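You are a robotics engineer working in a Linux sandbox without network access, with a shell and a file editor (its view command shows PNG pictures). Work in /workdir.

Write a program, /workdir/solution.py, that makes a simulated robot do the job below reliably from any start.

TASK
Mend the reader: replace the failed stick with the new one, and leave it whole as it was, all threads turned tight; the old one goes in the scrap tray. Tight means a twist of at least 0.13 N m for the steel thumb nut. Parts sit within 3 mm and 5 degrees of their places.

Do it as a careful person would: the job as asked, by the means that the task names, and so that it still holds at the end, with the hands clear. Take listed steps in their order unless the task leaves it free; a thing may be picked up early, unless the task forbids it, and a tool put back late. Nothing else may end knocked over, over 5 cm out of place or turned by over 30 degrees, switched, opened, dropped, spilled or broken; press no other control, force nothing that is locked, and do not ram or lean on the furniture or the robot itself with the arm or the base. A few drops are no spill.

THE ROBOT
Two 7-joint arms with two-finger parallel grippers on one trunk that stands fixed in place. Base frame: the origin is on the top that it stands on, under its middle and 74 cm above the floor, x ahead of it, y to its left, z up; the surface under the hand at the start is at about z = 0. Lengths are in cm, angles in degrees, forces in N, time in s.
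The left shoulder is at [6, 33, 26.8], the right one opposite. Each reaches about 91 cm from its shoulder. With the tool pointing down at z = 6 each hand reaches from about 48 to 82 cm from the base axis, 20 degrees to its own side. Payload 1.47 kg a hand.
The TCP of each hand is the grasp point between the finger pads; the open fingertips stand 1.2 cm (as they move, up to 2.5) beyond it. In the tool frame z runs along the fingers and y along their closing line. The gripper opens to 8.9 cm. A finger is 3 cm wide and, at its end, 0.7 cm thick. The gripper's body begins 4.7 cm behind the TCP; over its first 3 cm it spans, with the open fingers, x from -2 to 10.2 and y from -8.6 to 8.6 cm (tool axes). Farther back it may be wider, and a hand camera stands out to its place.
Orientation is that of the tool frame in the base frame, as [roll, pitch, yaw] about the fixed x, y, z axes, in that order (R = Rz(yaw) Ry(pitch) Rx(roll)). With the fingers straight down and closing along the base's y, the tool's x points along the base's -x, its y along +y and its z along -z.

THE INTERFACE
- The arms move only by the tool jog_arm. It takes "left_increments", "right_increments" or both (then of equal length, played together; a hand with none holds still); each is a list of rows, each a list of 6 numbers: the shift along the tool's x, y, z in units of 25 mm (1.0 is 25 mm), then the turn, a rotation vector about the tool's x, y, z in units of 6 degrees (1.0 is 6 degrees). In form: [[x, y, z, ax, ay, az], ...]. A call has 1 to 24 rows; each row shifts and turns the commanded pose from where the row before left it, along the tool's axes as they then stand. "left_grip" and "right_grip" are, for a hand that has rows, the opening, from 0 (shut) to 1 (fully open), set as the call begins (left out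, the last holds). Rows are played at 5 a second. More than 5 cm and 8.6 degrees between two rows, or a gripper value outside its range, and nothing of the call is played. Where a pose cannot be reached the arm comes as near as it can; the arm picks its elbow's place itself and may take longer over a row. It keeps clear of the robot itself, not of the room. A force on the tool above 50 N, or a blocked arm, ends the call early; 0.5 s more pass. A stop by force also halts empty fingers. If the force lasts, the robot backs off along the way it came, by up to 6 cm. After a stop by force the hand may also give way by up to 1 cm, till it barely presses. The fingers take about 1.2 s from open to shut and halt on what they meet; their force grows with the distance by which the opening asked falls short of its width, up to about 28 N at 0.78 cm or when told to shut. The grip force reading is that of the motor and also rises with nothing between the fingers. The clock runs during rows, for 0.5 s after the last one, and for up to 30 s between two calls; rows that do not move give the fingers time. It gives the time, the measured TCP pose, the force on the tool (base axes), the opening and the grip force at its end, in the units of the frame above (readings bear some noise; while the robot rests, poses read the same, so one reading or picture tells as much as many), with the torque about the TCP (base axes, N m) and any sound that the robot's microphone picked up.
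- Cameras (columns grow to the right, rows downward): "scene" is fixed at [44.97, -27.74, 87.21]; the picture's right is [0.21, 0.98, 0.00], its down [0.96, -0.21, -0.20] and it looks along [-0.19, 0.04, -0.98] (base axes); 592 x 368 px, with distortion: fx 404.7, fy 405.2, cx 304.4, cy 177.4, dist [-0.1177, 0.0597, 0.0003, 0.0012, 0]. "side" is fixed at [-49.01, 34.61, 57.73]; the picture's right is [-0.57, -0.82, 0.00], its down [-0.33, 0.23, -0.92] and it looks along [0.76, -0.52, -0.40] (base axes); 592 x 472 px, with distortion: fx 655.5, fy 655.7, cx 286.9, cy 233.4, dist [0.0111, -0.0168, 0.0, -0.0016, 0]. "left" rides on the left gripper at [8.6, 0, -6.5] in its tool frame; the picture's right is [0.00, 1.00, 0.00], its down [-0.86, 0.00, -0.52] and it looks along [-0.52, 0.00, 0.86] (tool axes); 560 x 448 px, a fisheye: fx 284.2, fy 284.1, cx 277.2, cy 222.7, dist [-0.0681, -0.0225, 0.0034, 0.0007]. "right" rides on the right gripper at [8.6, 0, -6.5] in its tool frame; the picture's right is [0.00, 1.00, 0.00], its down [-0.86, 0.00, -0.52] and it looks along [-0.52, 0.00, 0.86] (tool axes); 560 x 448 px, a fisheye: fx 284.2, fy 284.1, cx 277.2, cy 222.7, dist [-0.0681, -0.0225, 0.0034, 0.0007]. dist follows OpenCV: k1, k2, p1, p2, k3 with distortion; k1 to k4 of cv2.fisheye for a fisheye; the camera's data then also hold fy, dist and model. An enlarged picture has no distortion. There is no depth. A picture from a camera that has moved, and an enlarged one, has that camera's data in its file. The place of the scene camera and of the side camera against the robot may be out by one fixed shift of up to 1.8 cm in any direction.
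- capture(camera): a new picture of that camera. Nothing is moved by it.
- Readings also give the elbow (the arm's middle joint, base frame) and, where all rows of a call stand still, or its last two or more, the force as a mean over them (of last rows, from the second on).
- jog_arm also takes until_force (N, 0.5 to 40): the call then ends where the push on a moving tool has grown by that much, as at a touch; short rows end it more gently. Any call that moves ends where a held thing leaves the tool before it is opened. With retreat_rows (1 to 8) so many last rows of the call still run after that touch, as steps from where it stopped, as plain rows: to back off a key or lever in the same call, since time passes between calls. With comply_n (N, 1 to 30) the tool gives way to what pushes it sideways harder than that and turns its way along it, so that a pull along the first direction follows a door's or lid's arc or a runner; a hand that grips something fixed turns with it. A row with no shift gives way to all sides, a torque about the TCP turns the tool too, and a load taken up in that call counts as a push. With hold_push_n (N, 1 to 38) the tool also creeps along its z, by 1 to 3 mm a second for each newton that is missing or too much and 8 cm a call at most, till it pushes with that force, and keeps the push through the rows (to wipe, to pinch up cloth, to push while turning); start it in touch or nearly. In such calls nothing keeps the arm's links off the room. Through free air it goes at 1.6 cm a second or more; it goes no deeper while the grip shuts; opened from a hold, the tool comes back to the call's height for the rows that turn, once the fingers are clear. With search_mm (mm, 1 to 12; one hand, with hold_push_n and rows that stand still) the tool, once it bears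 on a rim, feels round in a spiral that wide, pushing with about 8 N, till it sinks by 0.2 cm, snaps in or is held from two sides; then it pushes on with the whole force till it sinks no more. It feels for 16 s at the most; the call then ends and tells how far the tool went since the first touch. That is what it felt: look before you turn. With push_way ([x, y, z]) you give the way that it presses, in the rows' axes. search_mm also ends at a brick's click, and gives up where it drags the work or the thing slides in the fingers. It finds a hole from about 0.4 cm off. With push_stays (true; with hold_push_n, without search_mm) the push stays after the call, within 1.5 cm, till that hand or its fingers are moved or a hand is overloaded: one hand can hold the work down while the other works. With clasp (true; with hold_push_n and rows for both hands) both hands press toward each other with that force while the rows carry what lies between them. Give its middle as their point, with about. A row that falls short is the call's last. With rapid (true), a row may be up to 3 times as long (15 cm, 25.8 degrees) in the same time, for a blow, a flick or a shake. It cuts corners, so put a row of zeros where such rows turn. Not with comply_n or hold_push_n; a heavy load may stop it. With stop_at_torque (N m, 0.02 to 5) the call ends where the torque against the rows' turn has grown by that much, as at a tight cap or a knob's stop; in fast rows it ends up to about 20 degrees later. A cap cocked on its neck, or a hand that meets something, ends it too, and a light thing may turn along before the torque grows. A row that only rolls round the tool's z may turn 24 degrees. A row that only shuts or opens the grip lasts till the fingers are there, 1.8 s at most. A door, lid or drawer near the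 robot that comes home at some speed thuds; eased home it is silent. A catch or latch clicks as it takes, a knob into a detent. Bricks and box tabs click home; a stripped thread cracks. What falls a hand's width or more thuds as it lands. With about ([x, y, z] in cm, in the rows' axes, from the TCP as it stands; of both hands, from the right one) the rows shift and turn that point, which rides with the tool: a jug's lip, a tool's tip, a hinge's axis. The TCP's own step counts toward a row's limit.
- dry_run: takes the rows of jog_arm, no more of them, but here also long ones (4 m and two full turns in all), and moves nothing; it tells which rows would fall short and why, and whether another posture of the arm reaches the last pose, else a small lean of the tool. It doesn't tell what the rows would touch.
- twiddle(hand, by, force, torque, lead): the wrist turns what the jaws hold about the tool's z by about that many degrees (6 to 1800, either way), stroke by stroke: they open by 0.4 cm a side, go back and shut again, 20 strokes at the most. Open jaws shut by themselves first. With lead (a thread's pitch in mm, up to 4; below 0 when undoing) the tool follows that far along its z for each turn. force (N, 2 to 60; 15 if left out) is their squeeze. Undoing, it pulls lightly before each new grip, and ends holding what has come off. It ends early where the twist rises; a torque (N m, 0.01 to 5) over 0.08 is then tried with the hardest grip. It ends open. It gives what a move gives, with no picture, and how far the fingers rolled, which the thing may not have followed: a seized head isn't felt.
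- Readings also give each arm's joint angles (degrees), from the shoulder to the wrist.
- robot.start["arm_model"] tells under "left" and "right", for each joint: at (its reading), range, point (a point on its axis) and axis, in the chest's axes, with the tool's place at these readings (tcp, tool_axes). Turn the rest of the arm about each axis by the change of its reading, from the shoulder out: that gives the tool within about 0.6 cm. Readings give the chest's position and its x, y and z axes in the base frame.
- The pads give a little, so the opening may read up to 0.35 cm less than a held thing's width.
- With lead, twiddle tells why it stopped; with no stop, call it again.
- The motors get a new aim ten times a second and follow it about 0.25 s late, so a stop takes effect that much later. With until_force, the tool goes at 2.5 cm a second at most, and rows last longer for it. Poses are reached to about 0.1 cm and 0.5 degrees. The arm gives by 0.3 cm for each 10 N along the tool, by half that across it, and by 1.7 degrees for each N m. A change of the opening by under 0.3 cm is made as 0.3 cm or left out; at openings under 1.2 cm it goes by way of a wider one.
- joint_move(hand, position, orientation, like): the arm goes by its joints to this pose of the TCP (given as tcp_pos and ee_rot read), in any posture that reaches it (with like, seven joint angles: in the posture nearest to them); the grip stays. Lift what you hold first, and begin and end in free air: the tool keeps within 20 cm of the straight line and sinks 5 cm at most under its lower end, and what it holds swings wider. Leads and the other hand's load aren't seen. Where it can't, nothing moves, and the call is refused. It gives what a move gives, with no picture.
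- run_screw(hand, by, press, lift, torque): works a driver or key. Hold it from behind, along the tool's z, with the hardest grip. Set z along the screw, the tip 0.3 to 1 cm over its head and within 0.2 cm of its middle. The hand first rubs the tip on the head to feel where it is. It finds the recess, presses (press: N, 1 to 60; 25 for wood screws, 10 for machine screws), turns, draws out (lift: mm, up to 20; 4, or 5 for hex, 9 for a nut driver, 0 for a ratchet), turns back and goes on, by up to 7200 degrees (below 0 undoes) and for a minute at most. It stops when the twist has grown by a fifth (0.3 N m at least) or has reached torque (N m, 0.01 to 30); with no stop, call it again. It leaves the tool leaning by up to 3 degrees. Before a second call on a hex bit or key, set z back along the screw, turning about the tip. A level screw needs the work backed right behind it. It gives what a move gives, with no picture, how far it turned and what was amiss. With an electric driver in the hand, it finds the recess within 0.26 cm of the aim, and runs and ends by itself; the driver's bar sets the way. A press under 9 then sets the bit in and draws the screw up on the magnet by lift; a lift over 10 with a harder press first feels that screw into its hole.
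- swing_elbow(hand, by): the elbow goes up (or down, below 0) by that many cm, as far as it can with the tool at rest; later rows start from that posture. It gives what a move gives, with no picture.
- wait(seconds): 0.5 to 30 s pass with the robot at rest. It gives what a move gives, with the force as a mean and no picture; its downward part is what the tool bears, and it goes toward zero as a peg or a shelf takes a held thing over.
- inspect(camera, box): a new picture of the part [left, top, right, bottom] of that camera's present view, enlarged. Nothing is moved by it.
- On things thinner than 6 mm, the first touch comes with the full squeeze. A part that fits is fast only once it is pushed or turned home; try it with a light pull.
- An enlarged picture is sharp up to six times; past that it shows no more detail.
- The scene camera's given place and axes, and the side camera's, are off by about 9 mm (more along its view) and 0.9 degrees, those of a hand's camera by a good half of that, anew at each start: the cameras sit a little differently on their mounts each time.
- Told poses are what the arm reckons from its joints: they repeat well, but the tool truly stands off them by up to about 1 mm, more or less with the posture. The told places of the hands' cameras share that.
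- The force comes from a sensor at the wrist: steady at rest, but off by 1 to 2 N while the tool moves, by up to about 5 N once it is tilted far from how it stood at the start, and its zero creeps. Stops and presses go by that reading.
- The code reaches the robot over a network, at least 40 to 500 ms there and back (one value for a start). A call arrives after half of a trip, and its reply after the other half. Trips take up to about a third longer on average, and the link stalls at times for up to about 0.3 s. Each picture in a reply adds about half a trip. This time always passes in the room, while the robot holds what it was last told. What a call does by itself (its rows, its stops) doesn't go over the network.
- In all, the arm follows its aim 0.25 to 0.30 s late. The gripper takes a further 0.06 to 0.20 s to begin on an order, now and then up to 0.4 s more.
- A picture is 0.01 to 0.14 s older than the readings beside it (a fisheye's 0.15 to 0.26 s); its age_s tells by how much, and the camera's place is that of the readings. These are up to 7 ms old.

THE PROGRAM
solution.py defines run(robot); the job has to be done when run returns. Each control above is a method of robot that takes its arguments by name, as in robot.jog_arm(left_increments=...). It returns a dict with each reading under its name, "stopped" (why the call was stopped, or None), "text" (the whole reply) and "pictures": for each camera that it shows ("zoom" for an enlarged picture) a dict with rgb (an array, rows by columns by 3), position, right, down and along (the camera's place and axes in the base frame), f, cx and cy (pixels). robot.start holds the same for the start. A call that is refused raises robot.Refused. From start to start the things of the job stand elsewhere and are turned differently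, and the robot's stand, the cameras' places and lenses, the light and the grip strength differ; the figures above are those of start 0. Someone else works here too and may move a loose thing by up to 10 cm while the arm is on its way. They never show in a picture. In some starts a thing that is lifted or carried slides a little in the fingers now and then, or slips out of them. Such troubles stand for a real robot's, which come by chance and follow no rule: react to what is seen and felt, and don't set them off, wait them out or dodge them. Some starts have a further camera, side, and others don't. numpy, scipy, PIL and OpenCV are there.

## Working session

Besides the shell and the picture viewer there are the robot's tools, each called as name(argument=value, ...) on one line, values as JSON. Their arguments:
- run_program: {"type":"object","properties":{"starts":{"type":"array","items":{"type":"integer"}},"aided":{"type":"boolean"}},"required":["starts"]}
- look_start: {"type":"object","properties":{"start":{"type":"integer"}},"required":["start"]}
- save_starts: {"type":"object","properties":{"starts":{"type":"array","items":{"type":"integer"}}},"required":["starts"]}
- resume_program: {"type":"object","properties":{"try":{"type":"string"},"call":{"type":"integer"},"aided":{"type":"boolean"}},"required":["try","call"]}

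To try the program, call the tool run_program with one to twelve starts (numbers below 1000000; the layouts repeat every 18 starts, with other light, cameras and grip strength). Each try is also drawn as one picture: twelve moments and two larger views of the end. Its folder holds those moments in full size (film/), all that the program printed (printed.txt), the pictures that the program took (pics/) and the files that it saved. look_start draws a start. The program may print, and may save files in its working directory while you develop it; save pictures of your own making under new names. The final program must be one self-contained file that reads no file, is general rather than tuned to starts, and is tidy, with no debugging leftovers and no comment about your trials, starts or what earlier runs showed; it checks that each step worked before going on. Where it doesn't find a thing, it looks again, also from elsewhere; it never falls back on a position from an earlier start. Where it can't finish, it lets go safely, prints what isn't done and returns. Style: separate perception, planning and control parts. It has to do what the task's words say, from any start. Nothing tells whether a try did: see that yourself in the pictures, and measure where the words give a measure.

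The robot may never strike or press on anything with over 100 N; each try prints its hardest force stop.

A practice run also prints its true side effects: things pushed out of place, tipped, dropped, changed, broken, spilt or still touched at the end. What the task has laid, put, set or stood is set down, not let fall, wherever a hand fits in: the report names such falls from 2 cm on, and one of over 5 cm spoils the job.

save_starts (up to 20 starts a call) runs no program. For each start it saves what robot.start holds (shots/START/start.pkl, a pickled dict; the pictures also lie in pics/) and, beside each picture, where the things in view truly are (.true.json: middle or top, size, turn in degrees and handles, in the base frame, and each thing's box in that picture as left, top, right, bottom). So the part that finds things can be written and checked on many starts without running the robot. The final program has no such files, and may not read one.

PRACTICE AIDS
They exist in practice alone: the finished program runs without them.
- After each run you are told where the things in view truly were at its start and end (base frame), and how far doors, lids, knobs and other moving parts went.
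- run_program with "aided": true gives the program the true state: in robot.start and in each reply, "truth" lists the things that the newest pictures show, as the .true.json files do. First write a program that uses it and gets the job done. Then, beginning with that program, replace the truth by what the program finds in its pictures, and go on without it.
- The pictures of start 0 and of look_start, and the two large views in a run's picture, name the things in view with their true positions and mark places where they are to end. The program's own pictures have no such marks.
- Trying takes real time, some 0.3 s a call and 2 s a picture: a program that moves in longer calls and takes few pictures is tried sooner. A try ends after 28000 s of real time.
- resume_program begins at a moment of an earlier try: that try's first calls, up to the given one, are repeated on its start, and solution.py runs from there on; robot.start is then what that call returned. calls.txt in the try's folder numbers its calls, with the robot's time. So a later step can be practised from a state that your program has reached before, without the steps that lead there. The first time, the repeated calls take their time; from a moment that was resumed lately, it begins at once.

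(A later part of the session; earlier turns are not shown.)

```bash
cd /workdir && cat dev/tail.py && cat dev/build.py && cat dev/p_twist.py && cat runs/032_start22/printed.txt | head -80
```

```text
# ---------------------------------------------------------------- DEV TAIL (not in the final build)
import os, pickle, json, time, traceback
np.set_printoptions(precision=2, suppress=True, linewidth=200)
_LOG = None; _R = None; _print = print
TRUE = {"reader": "reader base", "hood": "fan hood", "heat sink": "heat sink", "plug": "retaining plug", "old stick": "failed stick",
        "new stick": "new stick", "tray": "scrap tray", "first nut": "steel thumb nut", "second nut": "steel thumb nut"}
MIDDLE = {"reader": (0, 0, 1.95), "hood": (0, 0, 1.2), "heat sink": (0, 0, .85), "plug": (0, 0, .22), "old stick": (-.28, 0, .4),
          "new stick": (-.28, 0, .4), "tray": (0, 0, 1.1), "first nut": (0, 0, .55), "second nut": (0, 0, .55)}
def log(*a):
    _LOG.write(f'{_R.n:4d} {_R.t:6.1f} ' + ' '.join(str(x) for x in a) + '\n'); _LOG.flush()
def print(*a):
    _print(f'[{_R.n} {_R.t:.0f}s]', *a); log('PRINT', *a)
def vs_truth(name, pose):
    T = [t for t in (_R.truth or []) if t['name'] == TRUE[name] and 'centre' in t]
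    if not T: return ''
    c = carry(pose, MIDDLE[name]); t = min(T, key=lambda t: np.linalg.norm(c - t['centre']))
    dy = wrap(2 * (yaw_of(pose) - t['yaw'] + 90 * ('stick' in name))) / 2
    return f"ERR {c - t['centre']} yaw {dy:.1f} tilt {t['tilt']}"
class Proxy:
    def __init__(s, robot):
        s.robot, s.Refused, s.n, s.t, s.truth, s.last = robot, robot.Refused, 0, robot.start['time_s'], robot.start.get('truth'), dict(robot.start)
        s.start = robot.start
    def __getattr__(s, name):
        def call(**k):
            s.n += 1
            try: r = getattr(s.robot, name)(**k)
            except s.Refused as e:
                log('REFUSED', name, e); raise
            s.t = r.get('time_s', s.t); s.truth = r.get('truth') or s.truth
            s.last.update({a: b for a, b in r.items() if a not in ('pictures', 'truth')})
            hands = [h for h in HANDS if h + '_increments' in k or k.get('hand') == h]
            for h in hands:
                rows = np.array(k.get(h + '_increments', [[0] * 6])) * Arm.ROW_UNITS
                opts = {a: (round(b * 8.9, 2) if a.endswith('grip') else b) for a, b in k.items() if not a.endswith('increments') and a not in ('hand', 'position', 'orientation', 'like', 'push_way')}
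                log(' ', name[:5], h[0], len(rows), rows.sum(0), *[f'{a.split("_")[-1]}={b}' for a, b in opts.items()], '->', r[h + '_tcp_pos'], r[h + '_ee_rot'], 'F', r[h + '_force'], 'T', r[h + '_wrist_torque'], 'w', r[h + '_grip_width'],
                    ('q ' + str(np.round(r[h + '_joint angles']).astype(int)) if np.abs(rows[:, :3]).sum() > 5 or name == 'joint_move' else ''), ('HEARD ' + str(r['heard'])) if r.get('heard') else '', ('STOP ' + r['stopped'][:110]) if r.get('stopped') else '')
            if not hands and name == 'wait': log('  wait', *[(r[h + '_force'], r[h + '_wrist_torque']) for h in HANDS], r.get('heard') or '')
            elif not hands and r.get('heard'): log('  HEARD', r['heard'])
            return r
        return call
def overlay(view, shape, pose, tag, others=()):
    o = Outline(view, shape, pose, 3, others); im = np.ascontiguousarray(view.rgb[:, :, ::-1])
    if len(o.points):
        e, s = o.nearest_edges(np.zeros(len(o.points)), 1.5); tol = max(1., .03 * view.scale(place_of(pose)))
        for p, ee, ss in zip(o.pixels, e, s):
            cv2.circle(im, tuple(int(v) for v in p * 16), 18, (0, 255, 0) if abs(ee) < tol and ss > .35 else (0, 0, 255), -1, cv2.LINE_AA, 4)
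    cv2.putText(im, f'{_R.n} {tag}', (3, 16), 0, .55, (0, 255, 255), 2)
    cv2.imwrite(f'o_{_R.n:04d}.jpg', im)
_views = {}
def _keep(view, **k):
    pickle.dump(dict(lens=view.lens, png=cv2.imencode('.png', view.rgb)[1], pose=view.pose, tool=view.tool, truth=_R.truth, places=dict(_JOB.world.places),
                     screens=[(s.normals, s.offsets) for s in view.screens if isinstance(s, Solid)], **k), open(f'v_{_R.n:04d}.pkl', 'wb'))
_view = Scout.view
def _v(self, arm, points=None):
    v = _views['last'] = _view(self, arm, points); return v
Scout.view = _v
_rate = Scout.rate
def _r(self, arm, name, guess, focus=None):
    rating, pose = _rate(self, arm, name, guess, focus)
    log('RATE', name, arm and arm.name, f'{rating:.2f}', place_of(pose), f'yaw {yaw_of(pose):.1f}', 'moved', between(guess, pose), vs_truth(name, pose))
    overlay(_views['last'], self.world.shape(name), pose, f'{name} {rating:.2f}', self.world.solids(without=[name, *self.world.riders(name)]))
    _keep(_views['last'], kind='rate', name=name, guess=guess, result=pose)
    return Sighting(rating, pose)
Scout.rate = _r
_refit = Scout.refit
def _f(self, arm, name, *spans):
    _views['fits'] = []; before = self.world.pose(name); ok = _refit(self, arm, name, *spans); pose = self.world.pose(name)
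    fit = min(_views['fits'], key=lambda f: apart(f.pose, pose)[0]) if ok else _views['fit']
    log('REFIT', name, 'on', self.world.parent(name), ok, f'rating {fit.found:.2f}', 'moved', between(before, fit.pose), vs_truth(name, fit.pose))
    overlay(_views['last'], SHAPES[name], fit.pose, f'refit {name} {fit.found:.2f}', self.world.solids(without=[name]))
    _keep(_views['last'], kind='refit', name=name, guess=before, result=fit.pose, spans=spans)
    return ok
Scout.refit = _f
_fit_fallen = fit_fallen
def fit_fallen(views, shape, guess, others, random):
    t = time.process_time(); rating, pose = _fit_fallen(views, shape, guess, others, random); name = next(n for n, s in FALLEN_SHAPES.items() if s is shape)
    if rating > 0.4 or len(views) > 1: log('FALLEN', name, len(views), f'{rating:.2f}', place_of(pose), f'yaw {yaw_of(pose):.1f} lean {lean_of(pose):.1f}', vs_truth(name, pose))
    if _views.get('best', (0, 0))[0] != _R.n or rating > _views['best'][1]:
        _views['best'] = _R.n, rating
        overlay(views[-1], shape, pose, f'fallen {name} {rating:.2f}', others); _keep(views[-1], kind='fallen', name=name, guess=guess, result=pose)
    return Sighting(rating, pose)
_search_fallen = search_fallen
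def search_fallen(view, name, middle, reach, height_at, count):
    r = _search_fallen(view, name, middle, reach, height_at, count)
    if count > 1:
        _keep(view, kind='search', name=name, middle=middle, reach=reach)
        log('SEARCH_FALLEN', name, middle, len(r), [(t['centre'], t['tilt']) for t in _R.truth or [] if t['name'] == TRUE[name] and 'centre' in t])
    return r
_jog = Arm.jog; _carries = collections.Counter(); _armed = {}
def _j(self, steps, opening=None, **options):
    if self.load and self.load in _armed and len(steps) > 5:
        share = _armed.pop(self.load); k = max(2, int(share * len(steps))); _jog(self, steps[:k]); log('INJECT DROP', self.load, place_of(self.world.pose(self.load)))
        w = GRASPS[self.load].width
        for width in (w + 1.6, w + 1.6, w - 1):
            self.call('jog_arm', **{self.name + '_increments': [[0] * 6], self.name + '_grip': width / 8.9})
        self.track(self.aim, 'the held thing left the tool'); return 'left'
    return _jog(self, steps, opening, **options)
Arm.jog = _j
_carry_to = Handler.carry_to
def _c(self, arm, places, swing=0.0):
    _carries[arm.load] += 1
    for item in str(_CFG.get('drop', '')).split(','):
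        f = item.split(':')
        if len(f) == 4 and os.getcwd().endswith('start' + f[0]) and f[1] == arm.load and int(f[2]) == _carries[arm.load]: _armed[arm.load] = float(f[3])
    return _carry_to(self, arm, places, swing)
Handler.carry_to = _c
_feel = Arm.feel; _lose = {'left': 1}
def _fl(self, pose, force, pace):
    r = _feel(self, pose, force, pace)
    if (force, pace) == (8, 0.2) and _lose['left'] and os.getcwd().split('start')[-1] in str(_CFG.get('lose', '')).split(','):
        _lose['left'] = 0; log('INJECT LOSS of the plug')
        for width in (3, 3, 0.47): self.call('jog_arm', **{self.name + '_increments': [[0] * 6], self.name + '_grip': width / 8.9})
    return r
Arm.feel = _fl
_best_fit = best_fit
def best_fit(*a, **k):
    r = _best_fit(*a, **k); _views['fit'] = Fit(r[1], 0, r[0]); _views.setdefault('fits', []).append(_views['fit']); return r
_fit_mount = fit_mount
def fit_mount(views, shape, poses, mount):
    r = _fit_mount(views, shape, poses, mount)
    log('MOUNT', len(views), between(mount, r[0]), f'miss {r[2]:.2f}', place_of(r[1]), yaw_of(r[1]).round(2), vs_truth('reader', r[1])); return r
def _trace(cls, name, show=lambda a, r: ''):
    f = getattr(cls, name)
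    def g(self, *a, **k):
        t = time.process_time()
        try: r = f(self, *a, **k)
        except Failure as e:
            log('FAIL in', name, e); raise
        log(name.upper(), show(a, r), f'cpu {time.process_time() - t:.1f}'); return r
    setattr(cls, name, g)
_trace(Planner, 'route', lambda a, r: (a[0], place_of(a[1]), f'top {max(p[2, 3] for p in r[0]):.1f} cost {r[1]:.1f}'))
_trace(Planner, 'approach', lambda a, r: (r[1].round(), f'{r[2]:.1f}'))
_trace(Planner, 'choose_visit', lambda a, r: r); _trace(Planner, 'choose_pair', lambda a, r: r)
for _n in ('come_down', 'close_on', 'set_down', 'thread_on', 'slide_on', 'confirm', 'move_part'): _trace(Handler, _n, lambda a, r: r)
_trace(Job, 'start_nut', lambda a, r: (r, round(_JOB.height_over(*a), 2), [(t['centre'], t['tilt']) for t in _R.truth or [] if t['name'] == 'steel thumb nut']))
_trace(Handler, 'drag', lambda a, r: a)
for _n in ('loosen', 'run_down', 'join_in', 'press_plug', 'plug_holds'): _trace(Job, _n, lambda a, r: r)
_trace(Mover, 'travel', lambda a, r: r or 'BLOCKED')
for _n in ('find', 'discover', 'find_fallen'): _trace(Scout, _n, lambda a, r: a[-1])
_trace(Scout, 'locate', lambda a, r: r or 'MOVED')
for _n in ('urge', 'bear'): _trace(Arm, _n, lambda a, r: (r, [(h, x.push) for h, x in _JOB.arms.items() if not x.at_rest]))
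def _floor_png(job):
    f = job.floor; im = np.zeros((*f.grid.shape, 3), np.uint8); im[f.known] = 90; im[f.clutter] = (0, 0, 200)
    im[..., 1] = np.maximum(im[..., 1], np.clip(f.terrain(job.world) * 25, 0, 255)); cv2.imwrite('floor.png', im.transpose(1, 0, 2))
def _state(job):
    return dict(places=dict(job.world.places), floor={k: getattr(job.floor, k) for k in ('known', 'clutter', 'heights')}, n=_R.n, t=_R.t, last=dict(_R.last), aims={h: a.aim for h, a in job.arms.items()},
                arms={h: (a.mount, a.at_rest) for h, a in job.arms.items()}, extra={k: v for k, v in job.__dict__.items() if k not in ('world', 'floor', 'arms', 'planner', 'parking', 'overhead', 'robot', 'fallen')})
_Job = Job
class Job(_Job):
    def __init__(self, robot):
        global _JOB
        _JOB = self; super().__init__(robot); self.first_step = 0
        if _STATE:
            self.world.places.update(_STATE['places']); self.floor.__dict__.update(_STATE['floor']); self.__dict__.update(_STATE['extra'])
            for h, a in self.arms.items():
                a.mount, a.at_rest = _STATE['arms'][h]; a.camera.doubt = self.overhead.doubt = 0; a.read(_STATE['last']); a.aim = _STATE.get('aims', {}).get(h, a.pose)
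            self.first_step = _CFG['step']
    def steps(self):
        def wrapped(i, label, step):
            def go():
                os.path.exists(f'state_{i:02d}.pkl') or pickle.dump(_state(self), open(f'state_{i:02d}.pkl', 'wb')); log('=====', i, label); _print(f'== {i} [{_R.n} {_R.t:.0f}s] {label}')
                if i >= _CFG.get('stop', 99): raise SystemExit
                if i == _CFG.get('probe_step', self.first_step) and _CFG.get('probe') and os.getcwd().endswith(str(_CFG.get('probe_start', ''))):
                    exec(open(_CFG['probe']).read(), dict(globals(), job=self, robot=_R))
                step(); _floor_png(self)
            return go
        return [(label, wrapped(i, label, step)) for i, (label, step) in enumerate(super().steps())][self.first_step:]
    def let_go(self):
        log(traceback.format_exc())
        if not _CFG.get('no_let_go'): super().let_go()
_run = run
def run(robot):
    global _LOG, _R, _STATE, _CFG
    _CFG = CONFIG; _LOG = open('log.txt', 'w'); _R = Proxy(robot); _STATE = None
    if robot.start['time_s'] > 0:
        d = '/workdir/runs/' + _CFG['run']; _R.start = pickle.load(open(d + '/start.pkl', 'rb')); _STATE = pickle.load(open(f"{d}/state_{_CFG['step']:02d}.pkl", 'rb')); _R.n = _STATE['n']; _R.last = dict(_STATE['last'])
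        assert abs(_STATE['t'] - robot.start['time_s']) < 12, (_STATE['t'], robot.start['time_s'])
    pickle.dump(dict(_R.start), open('start.pkl', 'wb')); t = time.time()
    try: _run(_R)
    except SystemExit: pass
    except Exception: log(traceback.format_exc()); _print(traceback.format_exc()[-1500:])
    _print(f'END calls {_R.n} sim {_R.t:.0f} real {time.time() - t:.0f} cpu {time.process_time():.0f}')
"""python3 dev/build.py final | [run=025_start1 step=5 stop=9 probe=/path no_let_go=1]"""
import sys,glob,pickle
parts=[open(f).read().strip('\n') for f in sorted(glob.glob('/workdir/src/*.py'))]
text='\n\n\n'.join(parts)+'\n'
if sys.argv[1:]!=['final']:
    cfg={k:(int(v) if v.isdigit() else v) for k,v in (a.split('=') for a in sys.argv[1:])}
    if 'run' in cfg:
        cfg['run']=glob.glob('/workdir/runs/%03d*'%cfg['run'] if isinstance(cfg['run'],int) else '/workdir/runs/'+cfg['run'])[0].split('/')[-1]
        st=pickle.load(open(f"/workdir/runs/{cfg['run']}/state_{cfg['step']:02d}.pkl",'rb'))
        print('resume',cfg['run'],'call',st['n'],'t',st['t'],[l.strip() for l in open(f"/workdir/runs/{cfg['run']}/calls.txt") if l.split()[0]==str(st['n'])])
    text+=f'\nCONFIG = {cfg!r}\n'+open('/workdir/dev/tail.py').read()
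compile(text,'solution.py','exec'); open('/workdir/solution.py','w').write(text)
def go(job, robot):
    mode = int(os.getcwd().split('start')[-1]) % 4
    arm, start = job.grab_nut('first nut', -1)
    back = start @ turn(z=-47)
    def yaw():
        robot.capture(camera=arm.name)
        t = min([t for t in robot.truth if t['name'] == 'steel thumb nut'], key=lambda t: np.linalg.norm(np.array(t['centre']) - place_of(arm.pose)))
        r = [t['yaw'] for t in robot.truth if t['name'] == 'reader base']
        return t['yaw'], t['centre'][2], r
    def show(tag): print(tag, 'roll %.1f' % between(start, arm.pose)[5], 'Tz', arm.torque[2], 'w', arm.opening, 'nut', yaw(), arm.heard)
    def goto(p):
        arm.grip(2.8); arm.move(p, pace=1)
    def slow(way, n, step):
        arm.grip(1.1); show('grip')
        for k in range(n):
            arm.jog([[0, 0, 0, 0, 0, way * step]] + [STILL] * 3); show('slow %d' % way)
    def tw(**k):
        r = robot.twiddle(hand=arm.name, **k); arm.read(r); arm.aim = arm.pose
        print('TWIDDLE', k, r['text'].split('time_s')[0][:500].replace('\n', ' | '), r['stopped']); show('after')
    show('begin')
    if mode == 0:
        slow(-1, 15, 3); goto(start); job.stroke(arm, -1); show('undone'); goto(back)
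        slow(1, 15, 3); goto(back); slow(1, 15, 3); goto(back); slow(1, 15, 3)
        for k in range(4):
            goto(back); job.stroke(arm, 1, 12, 1.0); show('full stroke')
        goto(start); slow(-1, 15, 3)
    if mode == 1:
        for T in (.13, .16, .2, .25, .3, .35, .4, .5, .7):
            for k in range(2):
                goto(back); s = job.stroke(arm, 1, 12, 1.0, stop_at_torque=T); show(f'T {T} {bool(s)}')
        for T in (.1, .13, .16, .2, .25, .3, .35, .4, .5):
            goto(start); s = job.stroke(arm, -1, 12, 1.0, stop_at_torque=T); show(f'undo T {T} {bool(s)}')
    if mode == 2:
        job.stroke(arm, -1); show('undone'); goto(start); job.stroke(arm, -1); show('undone')
        for T in (.13, .13, .13, .13, .16, .2, .25, .3, .4, .6):
            goto(back); tw(by=40, torque=T, lead=1.0)
    if mode == 3:
        job.stroke(arm, -1); show('undone'); goto(start); job.stroke(arm, -1); show('undone')
        for k in range(7):
            goto(back); job.stroke(arm, 1); show('soft fast stroke')
        for k in range(3):
            goto(back); job.stroke(arm, 1, 2, 1.0); show('hard fast stroke')
        goto(start); slow(-1, 15, 3)
    raise SystemExit
go(job, robot)
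== 0 [0 0s] find the reader, the new stick and the tray
== 1 [52 100s] undo the first nut
[59 124s] begin roll -0.2 Tz 0.01 w 3.16 nut (-92.0, 3.5, [-92.0]) None
[61 127s] undone roll -47.1 Tz 0.04 w 2.11 nut (-54.0, 3.5, [-92.0]) None
[65 134s] undone roll -46.7 Tz 0.02 w 2.2 nut (-7.0, 3.5, [-92.0]) None
[68 144s] TWIDDLE {'by': 40, 'torque': 0.13, 'lead': 1.0}  None
[69 144s] after roll -7.1 Tz 0.01 w 3.28 nut (-47.0, 3.5, [-92.0]) None
[72 154s] TWIDDLE {'by': 40, 'torque': 0.13, 'lead': 1.0}  None
[73 154s] after roll -7.0 Tz 0.02 w 3.28 nut (-87.0, 3.5, [-92.0]) None
[76 171s] TWIDDLE {'by': 40, 'torque': 0.13, 'lead': 1.0}  the twist at the wrist rose to the torque asked for
[77 171s] after roll -38.0 Tz 0.01 w 3.23 nut (-93.0, 3.5, [-92.0]) None
[80 187s] TWIDDLE {'by': 40, 'torque': 0.13, 'lead': 1.0}  the twist at the wrist rose to the torque asked for
[81 187s] after roll -42.8 Tz 0.01 w 3.36 nut (-89.0, 3.5, [-92.0]) None
[84 202s] TWIDDLE {'by': 40, 'torque': 0.16, 'lead': 1.0}  the twist at the wrist rose to the torque asked for
[85 202s] after roll -37.6 Tz 0.01 w 3.23 nut (-93.0, 3.5, [-92.0]) None
[88 218s] TWIDDLE {'by': 40, 'torque': 0.2, 'lead': 1.0}  the twist at the wrist rose to the torque asked for
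[89 218s] after roll -27.1 Tz 0.0 w 3.36 nut (-103.0, 3.5, [-92.0]) None
[92 236s] TWIDDLE {'by': 40, 'torque': 0.25, 'lead': 1.0}  the twist at the wrist rose to the torque asked for
[93 236s] after roll -25.5 Tz 0.01 w 3.36 nut (-104.0, 3.5, [-92.0]) None
[96 253s] TWIDDLE {'by': 40, 'torque': 0.3, 'lead': 1.0}  the twist at the wrist rose to the torque asked for
[97 253s] after roll -21.9 Tz -0.01 w 3.36 nut (-105.0, 3.5, [-92.0]) None
[100 263s] TWIDDLE {'by': 40, 'torque': 0.4, 'lead': 1.0}  None
[101 263s] after roll -7.0 Tz 0.0 w 3.28 nut (-105.0, 3.5, [-92.0]) None
[104 274s] TWIDDLE {'by': 40, 'torque': 0.6, 'lead': 1.0}  None
[105 274s] after roll -7.1 Tz 0.0 w 3.28 nut (-105.0, 3.5, [-92.0]) None
END calls 105 sim 274 real 301 cpu 14
```

```bash
cd /workdir && cat runs/056_start212/printed.txt | tail; cat dev/lg.sh; grep -n "===== [12] " runs/056_start212/log.txt; awk '/===== 2 /{f=1} f' runs/056_start212/log.txt | grep -v "ROUTE\|APPROACH\|CHOOSE" | head -50 | cut -c1-260
```

```text
== 0 [0 0s] find the reader, the new stick and the tray
== 1 [52 106s] take the first nut off
== 2 [178 328s] take the second nut off
[203 378s] Trouble: the second nut is too tight for the fingers; beginning the step again.
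== 2 [205 384s] take the second nut off
[230 433s] Trouble: the second nut is too tight for the fingers; beginning the step again.
== 2 [232 439s] take the second nut off
[257 488s] Could not take the second nut off: the second nut is too tight for the fingers.
[262 506s] Not done: take the second nut off; take the hood off; take the heat sink off; look into the reader; pull the plug; put the plug aside; draw the old stick from its socket; put the old stick in the tray; lay the new stick in; push the new stick home; push the plug in; put the heat sink on; put the hood on; put the first nut on; tighten the first nut; put the second nut on; tighten the second nut; check the work.
END calls 262 sim 506 real 696 cpu 25
#!/bin/bash
# lg.sh RUN [FROM TO]  compact log
f=$(ls -d /workdir/runs/$1*|head -1)/log.txt
awk -v a=${2:-0} -v b=${3:-99999} '($1+0>=a && $1+0<=b && $2+0>0) || (b==99999 && $2+0==0 && NR>3)' $f | sed -e 's/np.int64//g; s/array//g; s/  */ /g; s/\[ /[/g; s/ \]/]/g; s/jog_a //; s/stopped in row/row/; s/: the force on the tool changed by as much as was asked.*/ touch/; s/ cpu 0\.[0-9]//; s/-0\.\([] ]\)/0\1/g; s/0\.\([] ]\)/0\1/g' | cut -c1-230
131:  52  106.2 ===== 1 take the first nut off
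285: 178  328.5 ===== 2 take the second nut off
321: 205  383.6 ===== 2 take the second nut off
357: 232  438.7 ===== 2 take the second nut off
 178  328.5 ===== 2 take the second nut off
 179  329.5   jog_a r 1 [0. 0. 0. 0. 0. 0.] grip=3.2 -> [11.91, 12.23, 7.29] [-179.9, 1.0, 13.4] F [0.1, -0.3, -0.1] T [0.03, 0.01, -0.02] w 3.19   
 180  333.1   jog_a r 14 [ 12.96  14.11  -3.1   -0.69   1.12 -60.05] -> [32.7, 9.69, 10.2] [-180.0, -0.1, 73.4] F [0.1, -0.1, 0.1] T [0.0, 0.01, -0.01] w 3.19 q [ 22  20  37 119 -16  46  -4]  
 180  333.1 TRAVEL True cpu 0.2
 181  333.1 RATE reader right 0.94 [30.4   2.12 -0.01] yaw 73.5 moved [-0.01  0.   -0.01 -0.09  0.01  0.02] 
 181  333.1 LOCATE True cpu 0.1
 182  335.2   jog_a r 6 [ 0.02 -0.03  2.12 -0.02 -0.12 23.45] force=6 -> [32.66, 9.75, 8.12] [-179.9, 0.0, 49.9] F [0.0, -0.4, 0.0] T [0.06, 0.0, 0.0] w 3.19   
 183  337.4   jog_a r 8 [ 0.01 -0.01  2.4  -0.06  0.01 -0.04] force=5 -> [32.64, 9.69, 5.75] [-179.9, 0.0, 49.9] F [0.1, -0.2, 0.0] T [0.02, 0.02, -0.01] w 3.19   
 183  337.4 COME_DOWN True cpu 0.0
 184  341.2   jog_a r 13 [  0.   0.   0.   0.   0. -47.] grip=1.1 -> [32.69, 9.75, 5.82] [179.8, -0.1, 96.9] F [-0.8, -0.3, 2.4] T [0.05, -0.02, -0.1] w 2.16   
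 185  342.7   jog_a r 3 [ 0.    0.    0.    0.    0.   46.93] grip=2.7 -> [32.67, 9.71, 5.71] [-179.9, 0.0, 49.8] F [0.2, -0.4, 0.0] T [0.05, 0.03, -0.01] w 2.68   
 186  344.1   jog_a r 13 [  0.   0.   0.   0.   0. -47.] torque=0.17 grip=1.1 -> [32.67, 9.7, 5.71] [-180.0, 0.0, 50.2] F [0.5, 0.0, 0.1] T [0.02, 0.02, 0.1] w 2.16   STOP stopped in row 3 (right hand): the torque grew by the amount asked; the commanded pose i
 187  345.8   jog_a r 3 [0.   0.   0.   0.   0.   0.16] grip=2.7 -> [32.67, 9.69, 5.7] [-180.0, 0.0, 49.7] F [0.1, -0.1, -0.3] T [0.02, 0.01, -0.01] w 2.68   
 188  349.4   jog_a r 13 [  0.   0.   0.   0.   0. -47.] grip=1.1 -> [32.7, 9.66, 5.69] [179.8, -0.1, 96.5] F [0.1, -0.2, 0.1] T [0.01, -0.11, -0.06] w 2.16   
 189  350.8   jog_a r 3 [ 0.    0.    0.    0.    0.   46.77] grip=2.7 -> [32.68, 9.64, 5.73] [180.0, 0.0, 49.8] F [-0.1, 0.0, 0.0] T [0.0, -0.02, -0.01] w 2.68   
 190  352.3   jog_a r 13 [  0.   0.   0.   0.   0. -47.] torque=0.17 grip=1.1 -> [32.64, 9.69, 5.75] [180.0, 0.0, 50.3] F [0.1, 0.1, 0.1] T [0.01, 0.04, 0.09] w 2.16   STOP stopped in row 3 (right hand): the torque grew by the amount asked; the commanded pose 
 191  353.8   jog_a r 3 [0.   0.   0.   0.   0.   0.26] grip=2.7 -> [32.65, 9.69, 5.74] [-180.0, 0.0, 49.8] F [-0.1, 0.0, 0.2] T [0.0, -0.02, 0.0] w 2.68   
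 192  357.4   jog_a r 13 [  0.   0.   0.   0.   0. -47.] grip=1.1 -> [32.68, 9.66, 5.73] [179.8, -0.1, 96.8] F [0.2, -0.2, 0.0] T [0.0, -0.02, -0.11] w 2.16   
 193  358.8   jog_a r 3 [ 0.    0.    0.    0.    0.   46.88] grip=2.7 -> [32.6, 9.66, 5.73] [-179.9, 0.0, 49.9] F [0.3, -0.4, 0.0] T [0.04, 0.06, -0.01] w 2.68   
 194  360.4   jog_a r 13 [  0.   0.   0.   0.   0. -47.] torque=0.17 grip=1.1 -> [32.63, 9.65, 5.74] [-179.9, 0.0, 50.4] F [0.3, -0.2, 0.0] T [0.04, 0.01, 0.11] w 2.16   STOP stopped in row 3 (right hand): the torque grew by the amount asked; the commanded pos
 195  361.9   jog_a r 3 [0.   0.   0.   0.   0.   0.36] grip=2.7 -> [32.63, 9.65, 5.74] [-179.9, 0.0, 49.8] F [-0.2, -0.4, 0.1] T [0.06, -0.03, -0.01] w 2.68   
 196  365.7   jog_a r 13 [  0.   0.   0.   0.   0. -47.] grip=1.1 -> [32.71, 9.59, 5.73] [-180.0, 0.0, 96.6] F [1.8, -1.6, 0.4] T [-0.03, -0.05, -0.11] w 2.16   
 197  367.2   jog_a r 3 [ 0.    0.    0.    0.    0.   46.82] grip=2.7 -> [32.6, 9.67, 5.7] [-179.7, 0.1, 49.5] F [0.2, -0.6, 0.4] T [0.08, 0.02, -0.01] w 2.68   
 198  368.6   jog_a r 13 [  0.   0.   0.   0.   0. -47.] torque=0.17 grip=1.1 -> [32.62, 9.66, 5.7] [-179.8, 0.0, 49.9] F [0.4, 0.1, -0.1] T [0.02, 0.05, 0.09] w 2.16   STOP stopped in row 3 (right hand): the torque grew by the amount asked; the commanded pose
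 199  370.1   jog_a r 3 [ 0.    0.    0.    0.    0.   -0.14] grip=2.7 -> [32.62, 9.66, 5.69] [-179.8, 0.0, 49.9] F [0.2, -0.1, -0.2] T [0.02, 0.04, 0.0] w 2.68   
 200  373.9   jog_a r 13 [  0.   0.   0.   0.   0. -47.] grip=1.1 -> [32.63, 9.68, 5.68] [-179.9, 0.1, 96.6] F [1.0, -0.8, 0.1] T [0.02, -0.02, -0.1] w 2.16   
 201  375.3   jog_a r 3 [ 0.    0.    0.    0.    0.   46.84] grip=2.7 -> [32.61, 9.62, 5.67] [-179.6, 0.1, 49.7] F [0.2, 0.1, -0.1] T [-0.01, 0.04, 0.0] w 2.68   
 202  376.8   jog_a r 13 [  0.   0.   0.   0.   0. -47.] torque=0.17 grip=1.1 -> [32.58, 9.67, 5.66] [-179.5, 0.2, 50.8] F [-0.7, 0.7, 0.3] T [0.05, 0.0, 0.09] w 2.16   STOP stopped in row 3 (right hand): the torque grew by the amount asked; the commanded pose
 203  378.4   jog_a r 3 [0.   0.   0.   0.   0.   0.76] grip=2.7 -> [32.61, 9.64, 5.66] [-179.5, 0.2, 50.0] F [0.0, -0.1, 0.2] T [0.02, 0.01, -0.01] w 2.68   
 203  378.4 LOOSEN False cpu 0.1
 203  378.4 PRINT Trouble: the second nut is too tight for the fingers; beginning the step again.
 204  379.4   jog_a r 2 [-0.    0.03 -0.    0.    0.    0.03] -> [32.61, 9.64, 5.66] [-179.5, 0.2, 50.0] F [0.0, 0.1, 0.0] T [-0.01, 0.01, -0.02] w 2.68   
 205  383.6   jog_a r 18 [-0. -0. -8.  0. -0. -0.] force=8 -> [32.69, 9.62, 13.7] [-179.6, 0.2, 50.0] F [0.0, -0.3, -0.3] T [0.04, 0.01, -0.02] w 2.68 q [ 29  14  31 117  -9  51  14]  
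 205  383.6 ===== 2 take the second nut off
 206  384.7   jog_a r 1 [0. 0. 0. 0. 0. 0.] grip=3.2 -> [32.68, 9.62, 13.69] [-179.6, 0.2, 50.0] F [-0.1, -0.2, -0.3] T [0.03, -0.01, -0.02] w 3.17   
 207  387.3   jog_a r 9 [  0.15  -0.1    3.46  -0.58   0.13 -23.54] -> [32.65, 9.8, 10.25] [179.9, 0.1, 73.1] F [0.3, -0.2, 0.5] T [0.02, 0.05, -0.02] w 3.17   
 207  387.3 TRAVEL True cpu 0.1
 208  387.3 RATE reader right 0.81 [30.45  2.    0.04] yaw 74.1 moved [-0.1  -0.08  0.04  0.05 -0.    0.54] 
 208  387.3 LOCATE True cpu 0.1
 209  389.3   jog_a r 6 [-0.09  0.04  2.06  0.15  0.01 22.82] force=6 -> [32.66, 9.69, 8.13] [-179.9, 0.2, 50.3] F [0.1, -0.3, 0.2] T [0.05, 0.03, -0.01] w 3.17   
 210  391.4   jog_a r 7 [ 0.   -0.    2.39 -0.02  0.05 -0.09] force=5 -> [32.6, 9.73, 5.73] [-179.9, 0.2, 50.4] F [0.2, -0.3, 0.1] T [0.04, 0.03, -0.01] w 3.17   
 210  391.4 COME_DOWN True cpu 0.0
 211  395.2   jog_a r 13 [  0.   0.   0.   0.   0. -47.] grip=1.1 -> [32.63, 9.69, 5.73] [179.8, -0.1, 97.3] F [-0.1, -0.2, 0.2] T [0.01, -0.07, -0.07] w 2.16   
 212  396.6   jog_a r 3 [ 0.    0.    0.    0.    0.   46.88] grip=2.7 -> [32.65, 9.69, 5.75] [-179.9, -0.1, 50.6] F [0.0, -0.4, 0.0] T [0.06, 0.0, 0.0] w 2.68   
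 213  398.3   jog_a r 13 [  0.   0.   0.   0.   0. -47.] torque=0.17 grip=1.1 -> [32.62, 9.74, 5.76] [-179.8, -0.1, 51.0] F [0.3, 0.0, 0.2] T [0.02, 0.09, 0.07] w 2.16   STOP stopped in row 3 (right hand): the torque grew by the amount asked; the commanded pos
 214  399.8   jog_a r 3 [0.   0.   0.   0.   0.   0.42] grip=2.7 -> [32.62, 9.73, 5.74] [-179.8, -0.1, 50.5] F [0.3, -0.3, 0.2] T [0.03, 0.06, -0.01] w 2.68   
 215  403.6   jog_a r 13 [  0.   0.   0.   0.   0. -47.] grip=1.1 -> [32.64, 9.69, 5.73] [179.9, -0.1, 97.4] F [-0.2, -0.5, 0.2] T [0.05, -0.02, -0.12] w 2.16   
 216  405.4   jog_a r 3 [ 0.    0.    0.    0.    0.   46.93] grip=2.7 -> [32.67, 9.67, 5.78] [-179.8, -0.1, 50.4] F [0.4, -0.4, 0.1] T [0.07, 0.05, -0.01] w 2.68   
 217  406.9   jog_a r 13 [  0.   0.   0.   0.   0. -47.] torque=0.17 grip=1.1 -> [32.63, 9.72, 5.78] [-179.8, -0.1, 50.9] F [0.1, -0.2, -0.2] T [0.05, 0.01, 0.08] w 2.16   STOP stopped in row 3 (right hand): the torque grew by the amount asked; the commanded p
 218  408.4   jog_a r 3 [0.   0.   0.   0.   0.   0.32] grip=2.7 -> [32.63, 9.71, 5.77] [-179.8, -0.1, 50.3] F [0.1, -0.1, 0.2] T [0.02, 0.02, -0.01] w 2.68   
```

```bash
cd /workdir && for s in 20 21 23; do echo "-- $s"; cat runs/032_start$s/printed.txt | cut -c1-120 | head -120; done 2>/dev/null | head -220
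```

```text
-- 20
== 0 [0 0s] find the reader, the new stick and the tray
== 1 [48 93s] undo the first nut
[55 116s] begin roll -0.0 Tz 0.0 w 3.19 nut (-131.0, 3.5, [-131.0]) None
[57 118s] grip roll -0.0 Tz 0.03 w 2.21 nut (-131.0, 3.5, [-131.0]) None
[59 121s] slow -1 roll -2.9 Tz -0.04 w 2.16 nut (-131.0, 3.5, [-131.0]) None
[61 123s] slow -1 roll -5.9 Tz -0.05 w 2.16 nut (-131.0, 3.5, [-131.0]) None
[63 125s] slow -1 roll -8.7 Tz -0.12 w 2.11 nut (-129.0, 3.5, [-131.0]) None
[65 127s] slow -1 roll -11.9 Tz -0.07 w 2.11 nut (-126.0, 3.5, [-131.0]) None
[67 129s] slow -1 roll -15.0 Tz -0.02 w 2.11 nut (-123.0, 3.5, [-131.0]) None
[69 131s] slow -1 roll -17.8 Tz -0.05 w 2.11 nut (-120.0, 3.5, [-131.0]) None
[71 134s] slow -1 roll -21.0 Tz 0.01 w 2.11 nut (-117.0, 3.5, [-131.0]) None
[73 136s] slow -1 roll -24.1 Tz 0.01 w 2.11 nut (-114.0, 3.5, [-131.0]) None
[75 138s] slow -1 roll -26.8 Tz 0.03 w 2.11 nut (-111.0, 3.5, [-131.0]) None
[77 140s] slow -1 roll -29.9 Tz -0.05 w 2.21 nut (-123.0, 3.5, [-131.0]) None
[79 142s] slow -1 roll -32.9 Tz -0.06 w 2.21 nut (-120.0, 3.5, [-131.0]) None
[81 144s] slow -1 roll -36.0 Tz -0.06 w 2.21 nut (-117.0, 3.5, [-131.0]) None
[83 146s] slow -1 roll -38.8 Tz -0.04 w 2.21 nut (-114.0, 3.5, [-131.0]) None
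[85 148s] slow -1 roll -42.0 Tz -0.01 w 2.21 nut (-111.0, 3.5, [-131.0]) None
[87 150s] slow -1 roll -44.7 Tz -0.03 w 2.21 nut (-108.0, 3.5, [-131.0]) None
[91 157s] undone roll -47.2 Tz 0.02 w 2.11 nut (-61.0, 3.5, [-131.0]) None
[95 162s] grip roll -47.1 Tz 0.0 w 2.11 nut (-62.0, 3.5, [-131.0]) None
[97 164s] slow 1 roll -43.9 Tz 0.02 w 2.11 nut (-65.0, 3.5, [-131.0]) None
[99 166s] slow 1 roll -41.1 Tz 0.02 w 2.11 nut (-68.0, 3.5, [-131.0]) None
[101 168s] slow 1 roll -37.9 Tz 0.01 w 2.11 nut (-71.0, 3.5, [-131.0]) None
[103 170s] slow 1 roll -35.1 Tz 0.01 w 2.11 nut (-74.0, 3.5, [-131.0]) None
[105 172s] slow 1 roll -32.1 Tz 0.01 w 2.11 nut (-76.0, 3.5, [-131.0]) None
[107 175s] slow 1 roll -29.1 Tz 0.02 w 2.11 nut (-79.0, 3.5, [-131.0]) None
[109 177s] slow 1 roll -26.1 Tz 0.01 w 2.11 nut (-82.0, 3.5, [-131.0]) None
[111 179s] slow 1 roll -23.2 Tz 0.02 w 2.11 nut (-85.0, 3.5, [-131.0]) None
[113 182s] slow 1 roll -20.2 Tz 0.0 w 2.11 nut (-88.0, 3.5, [-131.0]) None
[115 184s] slow 1 roll -17.2 Tz 0.0 w 2.11 nut (-91.0, 3.5, [-131.0]) None
[117 186s] slow 1 roll -14.2 Tz 0.02 w 2.11 nut (-94.0, 3.5, [-131.0]) None
[119 188s] slow 1 roll -11.2 Tz -0.01 w 2.11 nut (-97.0, 3.5, [-131.0]) None
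[121 190s] slow 1 roll -8.3 Tz 0.03 w 2.11 nut (-100.0, 3.5, [-131.0]) None
[123 192s] slow 1 roll -5.3 Tz 0.02 w 2.11 nut (-103.0, 3.5, [-131.0]) None
[125 194s] slow 1 roll -2.2 Tz 0.02 w 2.11 nut (-106.0, 3.5, [-131.0]) None
[129 201s] grip roll -46.9 Tz -0.01 w 2.21 nut (-106.0, 3.5, [-131.0]) None
[131 203s] slow 1 roll -43.7 Tz -0.02 w 2.21 nut (-110.0, 3.5, [-131.0]) None
[133 205s] slow 1 roll -41.0 Tz -0.09 w 2.16 nut (-131.0, 3.5, [-131.0]) None
[135 207s] slow 1 roll -38.0 Tz 0.19 w 2.11 nut (-132.0, 3.5, [-131.0]) None
[137 209s] slow 1 roll -35.1 Tz 0.17 w 2.11 nut (-134.0, 3.5, [-131.0]) None
[139 211s] slow 1 roll -32.3 Tz 0.2 w 2.11 nut (-136.0, 3.5, [-131.0]) None
[141 213s] slow 1 roll -29.2 Tz 0.19 w 2.11 nut (-138.0, 3.5, [-131.0]) None
[143 215s] slow 1 roll -26.2 Tz 0.17 w 2.16 nut (-140.0, 3.5, [-131.0]) None
[145 218s] slow 1 roll -23.3 Tz 0.3 w 2.16 nut (-142.0, 3.5, [-131.0]) None
[147 220s] slow 1 roll -20.1 Tz 0.19 w 2.16 nut (-143.0, 3.5, [-131.0]) None
[149 222s] slow 1 roll -17.1 Tz 0.24 w 2.21 nut (-143.0, 3.5, [-131.0]) None
[151 224s] slow 1 roll -14.0 Tz 0.18 w 2.21 nut (-143.0, 3.5, [-131.0]) None
[153 226s] slow 1 roll -11.2 Tz 0.07 w 2.21 nut (-143.0, 3.5, [-131.0]) None
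[155 228s] slow 1 roll -8.0 Tz 0.07 w 2.21 nut (-143.0, 3.5, [-131.0]) None
[157 230s] slow 1 roll -5.0 Tz 0.1 w 2.21 nut (-143.0, 3.5, [-131.0]) None
[159 232s] slow 1 roll -1.8 Tz 0.09 w 2.16 nut (-143.0, 3.5, [-131.0]) None
[163 238s] grip roll -46.9 Tz 0.01 w 2.21 nut (-143.0, 3.5, [-131.0]) None
[165 240s] slow 1 roll -44.1 Tz 0.1 w 2.21 nut (-143.0, 3.5, [-131.0]) None
[167 242s] slow 1 roll -41.2 Tz 0.19 w 2.21 nut (-143.0, 3.5, [-131.0]) None
[169 244s] slow 1 roll -37.9 Tz 0.11 w 2.21 nut (-143.0, 3.5, [-131.0]) None
[171 247s] slow 1 roll -35.1 Tz 0.13 w 2.21 nut (-143.0, 3.5, [-131.0]) None
[173 249s] slow 1 roll -31.8 Tz 0.05 w 2.16 nut (-143.0, 3.5, [-131.0]) None
[175 251s] slow 1 roll -28.8 Tz 0.03 w 2.16 nut (-143.0, 3.5, [-131.0]) None
[177 253s] slow 1 roll -26.2 Tz 0.18 w 2.11 nut (-143.0, 3.5, [-131.0]) None
[179 255s] slow 1 roll -23.3 Tz 0.23 w 2.16 nut (-144.0, 3.5, [-131.0]) None
[181 257s] slow 1 roll -20.1 Tz 0.17 w 2.16 nut (-144.0, 3.5, [-131.0]) None
[183 259s] slow 1 roll -17.2 Tz 0.15 w 2.16 nut (-144.0, 3.5, [-131.0]) None
[185 262s] slow 1 roll -14.1 Tz 0.15 w 2.21 nut (-144.0, 3.5, [-131.0]) None
[187 264s] slow 1 roll -11.2 Tz 0.22 w 2.21 nut (-144.0, 3.5, [-131.0]) None
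[189 266s] slow 1 roll -8.0 Tz 0.12 w 2.21 nut (-144.0, 3.5, [-131.0]) None
[191 268s] slow 1 roll -5.0 Tz 0.12 w 2.21 nut (-144.0, 3.5, [-131.0]) None
[193 270s] slow 1 roll -1.9 Tz 0.03 w 2.16 nut (-144.0, 3.5, [-131.0]) None
[197 278s] full stroke roll -0.0 Tz -0.01 w 2.16 nut (-144.0, 3.5, [-131.0]) None
[201 286s] full stroke roll 0.1 Tz 0.07 w 2.16 nut (-144.0, 3.5, [-131.0]) None
[205 294s] full stroke roll 0.3 Tz 0.04 w 2.16 nut (-145.0, 3.5, [-131.0]) None
[209 302s] full stroke roll -0.2 Tz 0.08 w 2.16 nut (-145.0, 3.5, [-131.0]) None
[213 307s] grip roll 0.4 Tz -0.01 w 2.16 nut (-145.0, 3.5, [-131.0]) None
[215 309s] slow -1 roll -2.2 Tz -0.13 w 2.16 nut (-144.0, 3.5, [-131.0]) None
[217 311s] slow -1 roll -5.5 Tz -0.12 w 2.21 nut (-144.0, 3.5, [-131.0]) None
[219 314s] slow -1 roll -8.7 Tz -0.12 w 2.21 nut (-144.0, 3.5, [-131.0]) None
[221 316s] slow -1 roll -11.6 Tz -0.15 w 2.21 nut (-144.0, 3.5, [-131.0]) None
[223 318s] slow -1 roll -14.6 Tz -0.08 w 2.21 nut (-144.0, 3.5, [-131.0]) None
[225 320s] slow -1 roll -17.7 Tz -0.06 w 2.16 nut (-144.0, 3.5, [-131.0]) None
[227 322s] slow -1 roll -20.6 Tz 0.04 w 2.16 nut (-144.0, 3.5, [-131.0]) None
[229 324s] slow -1 roll -23.7 Tz -0.14 w 2.11 nut (-144.0, 3.5, [-131.0]) None
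[231 326s] slow -1 roll -26.5 Tz -0.12 w 2.11 nut (-144.0, 3.5, [-131.0]) None
[233 328s] slow -1 roll -29.5 Tz -0.14 w 2.16 nut (-144.0, 3.5, [-131.0]) None
[235 330s] slow -1 roll -32.3 Tz -0.26 w 2.16 nut (-142.0, 3.5, [-131.0]) None
[237 333s] slow -1 roll -35.7 Tz -0.14 w 2.16 nut (-138.0, 3.5, [-131.0]) None
[239 335s] slow -1 roll -38.6 Tz -0.12 w 2.16 nut (-135.0, 3.5, [-131.0]) None
[241 337s] slow -1 roll -41.8 Tz -0.1 w 2.16 nut (-132.0, 3.5, [-131.0]) None
[243 339s] slow -1 roll -44.7 Tz -0.07 w 2.16 nut (-129.0, 3.5, [-131.0]) None
END calls 243 sim 339 real 531 cpu 14
-- 21
== 0 [0 0s] find the reader, the new stick and the tray
== 1 [49 82s] undo the first nut
[56 102s] begin roll -0.0 Tz 0.0 w 3.19 nut (-93.0, 3.5, [-93.0]) None
[60 108s] T 0.13 True roll -40.5 Tz -0.1 w 2.13 nut (-92.0, 3.5, [-93.0]) None
[64 112s] T 0.13 True roll -41.6 Tz -0.11 w 2.13 nut (-92.0, 3.5, [-93.0]) None
[68 116s] T 0.16 True roll -38.9 Tz -0.1 w 2.13 nut (-94.0, 3.5, [-93.0]) None
[72 120s] T 0.16 True roll -39.4 Tz -0.16 w 2.13 nut (-93.0, 3.5, [-93.0]) None
[76 125s] T 0.2 True roll -35.6 Tz -0.19 w 2.13 nut (-96.0, 3.5, [-93.0]) None
[80 130s] T 0.2 True roll -35.3 Tz -0.18 w 2.13 nut (-96.0, 3.5, [-93.0]) None
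[84 135s] T 0.25 True roll -30.7 Tz -0.15 w 2.13 nut (-100.0, 3.5, [-93.0]) None
[88 141s] T 0.25 True roll -29.0 Tz -0.15 w 2.13 nut (-101.0, 3.5, [-93.0]) None
[92 148s] T 0.3 True roll -24.3 Tz -0.1 w 2.16 nut (-104.0, 3.5, [-93.0]) None
[96 153s] T 0.3 True roll -23.9 Tz -0.1 w 2.16 nut (-104.0, 3.5, [-93.0]) None
[100 161s] T 0.35 False roll -0.1 Tz 0.03 w 2.16 nut (-106.0, 3.5, [-93.0]) None
[104 170s] T 0.35 False roll -0.1 Tz 0.0 w 2.16 nut (-106.0, 3.5, [-93.0]) None
[108 178s] T 0.4 False roll 0.2 Tz 0.03 w 2.16 nut (-106.0, 3.5, [-93.0]) None
[112 186s] T 0.4 False roll -0.2 Tz 0.01 w 2.16 nut (-107.0, 3.5, [-93.0]) None
[116 194s] T 0.5 False roll -0.0 Tz 0.06 w 2.16 nut (-107.0, 3.5, [-93.0]) None
[120 202s] T 0.5 False roll 0.2 Tz 0.09 w 2.16 nut (-107.0, 3.5, [-93.0]) None
[124 210s] T 0.7 False roll 0.2 Tz 0.08 w 2.16 nut (-107.0, 3.5, [-93.0]) None
[128 217s] T 0.7 False roll -0.0 Tz 0.03 w 2.16 nut (-107.0, 3.5, [-93.0]) None
[132 221s] undo T 0.1 True roll -0.0 Tz 0.09 w 2.16 nut (-107.0, 3.5, [-93.0]) None
[136 225s] undo T 0.13 True roll -0.4 Tz 0.04 w 2.16 nut (-107.0, 3.5, [-93.0]) None
[140 229s] undo T 0.16 True roll -0.2 Tz 0.06 w 2.16 nut (-107.0, 3.5, [-93.0]) None
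[144 233s] undo T 0.2 True roll -0.1 Tz 0.06 w 2.16 nut (-107.0, 3.5, [-93.0]) None
[148 237s] undo T 0.25 True roll -1.0 Tz 0.07 w 2.16 nut (-107.0, 3.5, [-93.0]) None
[152 243s] undo T 0.3 True roll -28.6 Tz 0.13 w 2.13 nut (-104.0, 3.5, [-93.0]) None
[156 250s] undo T 0.35 False roll -46.9 Tz -0.01 w 2.16 nut (-58.0, 3.5, [-93.0]) None
[160 257s] undo T 0.4 False roll -47.0 Tz -0.01 w 2.21 nut (-11.0, 3.5, [-93.0]) None
[164 264s] undo T 0.5 False roll -47.0 Tz -0.02 w 2.13 nut (36.0, 3.5, [-93.0]) None
END calls 164 sim 264 real 331 cpu 14
-- 23
```

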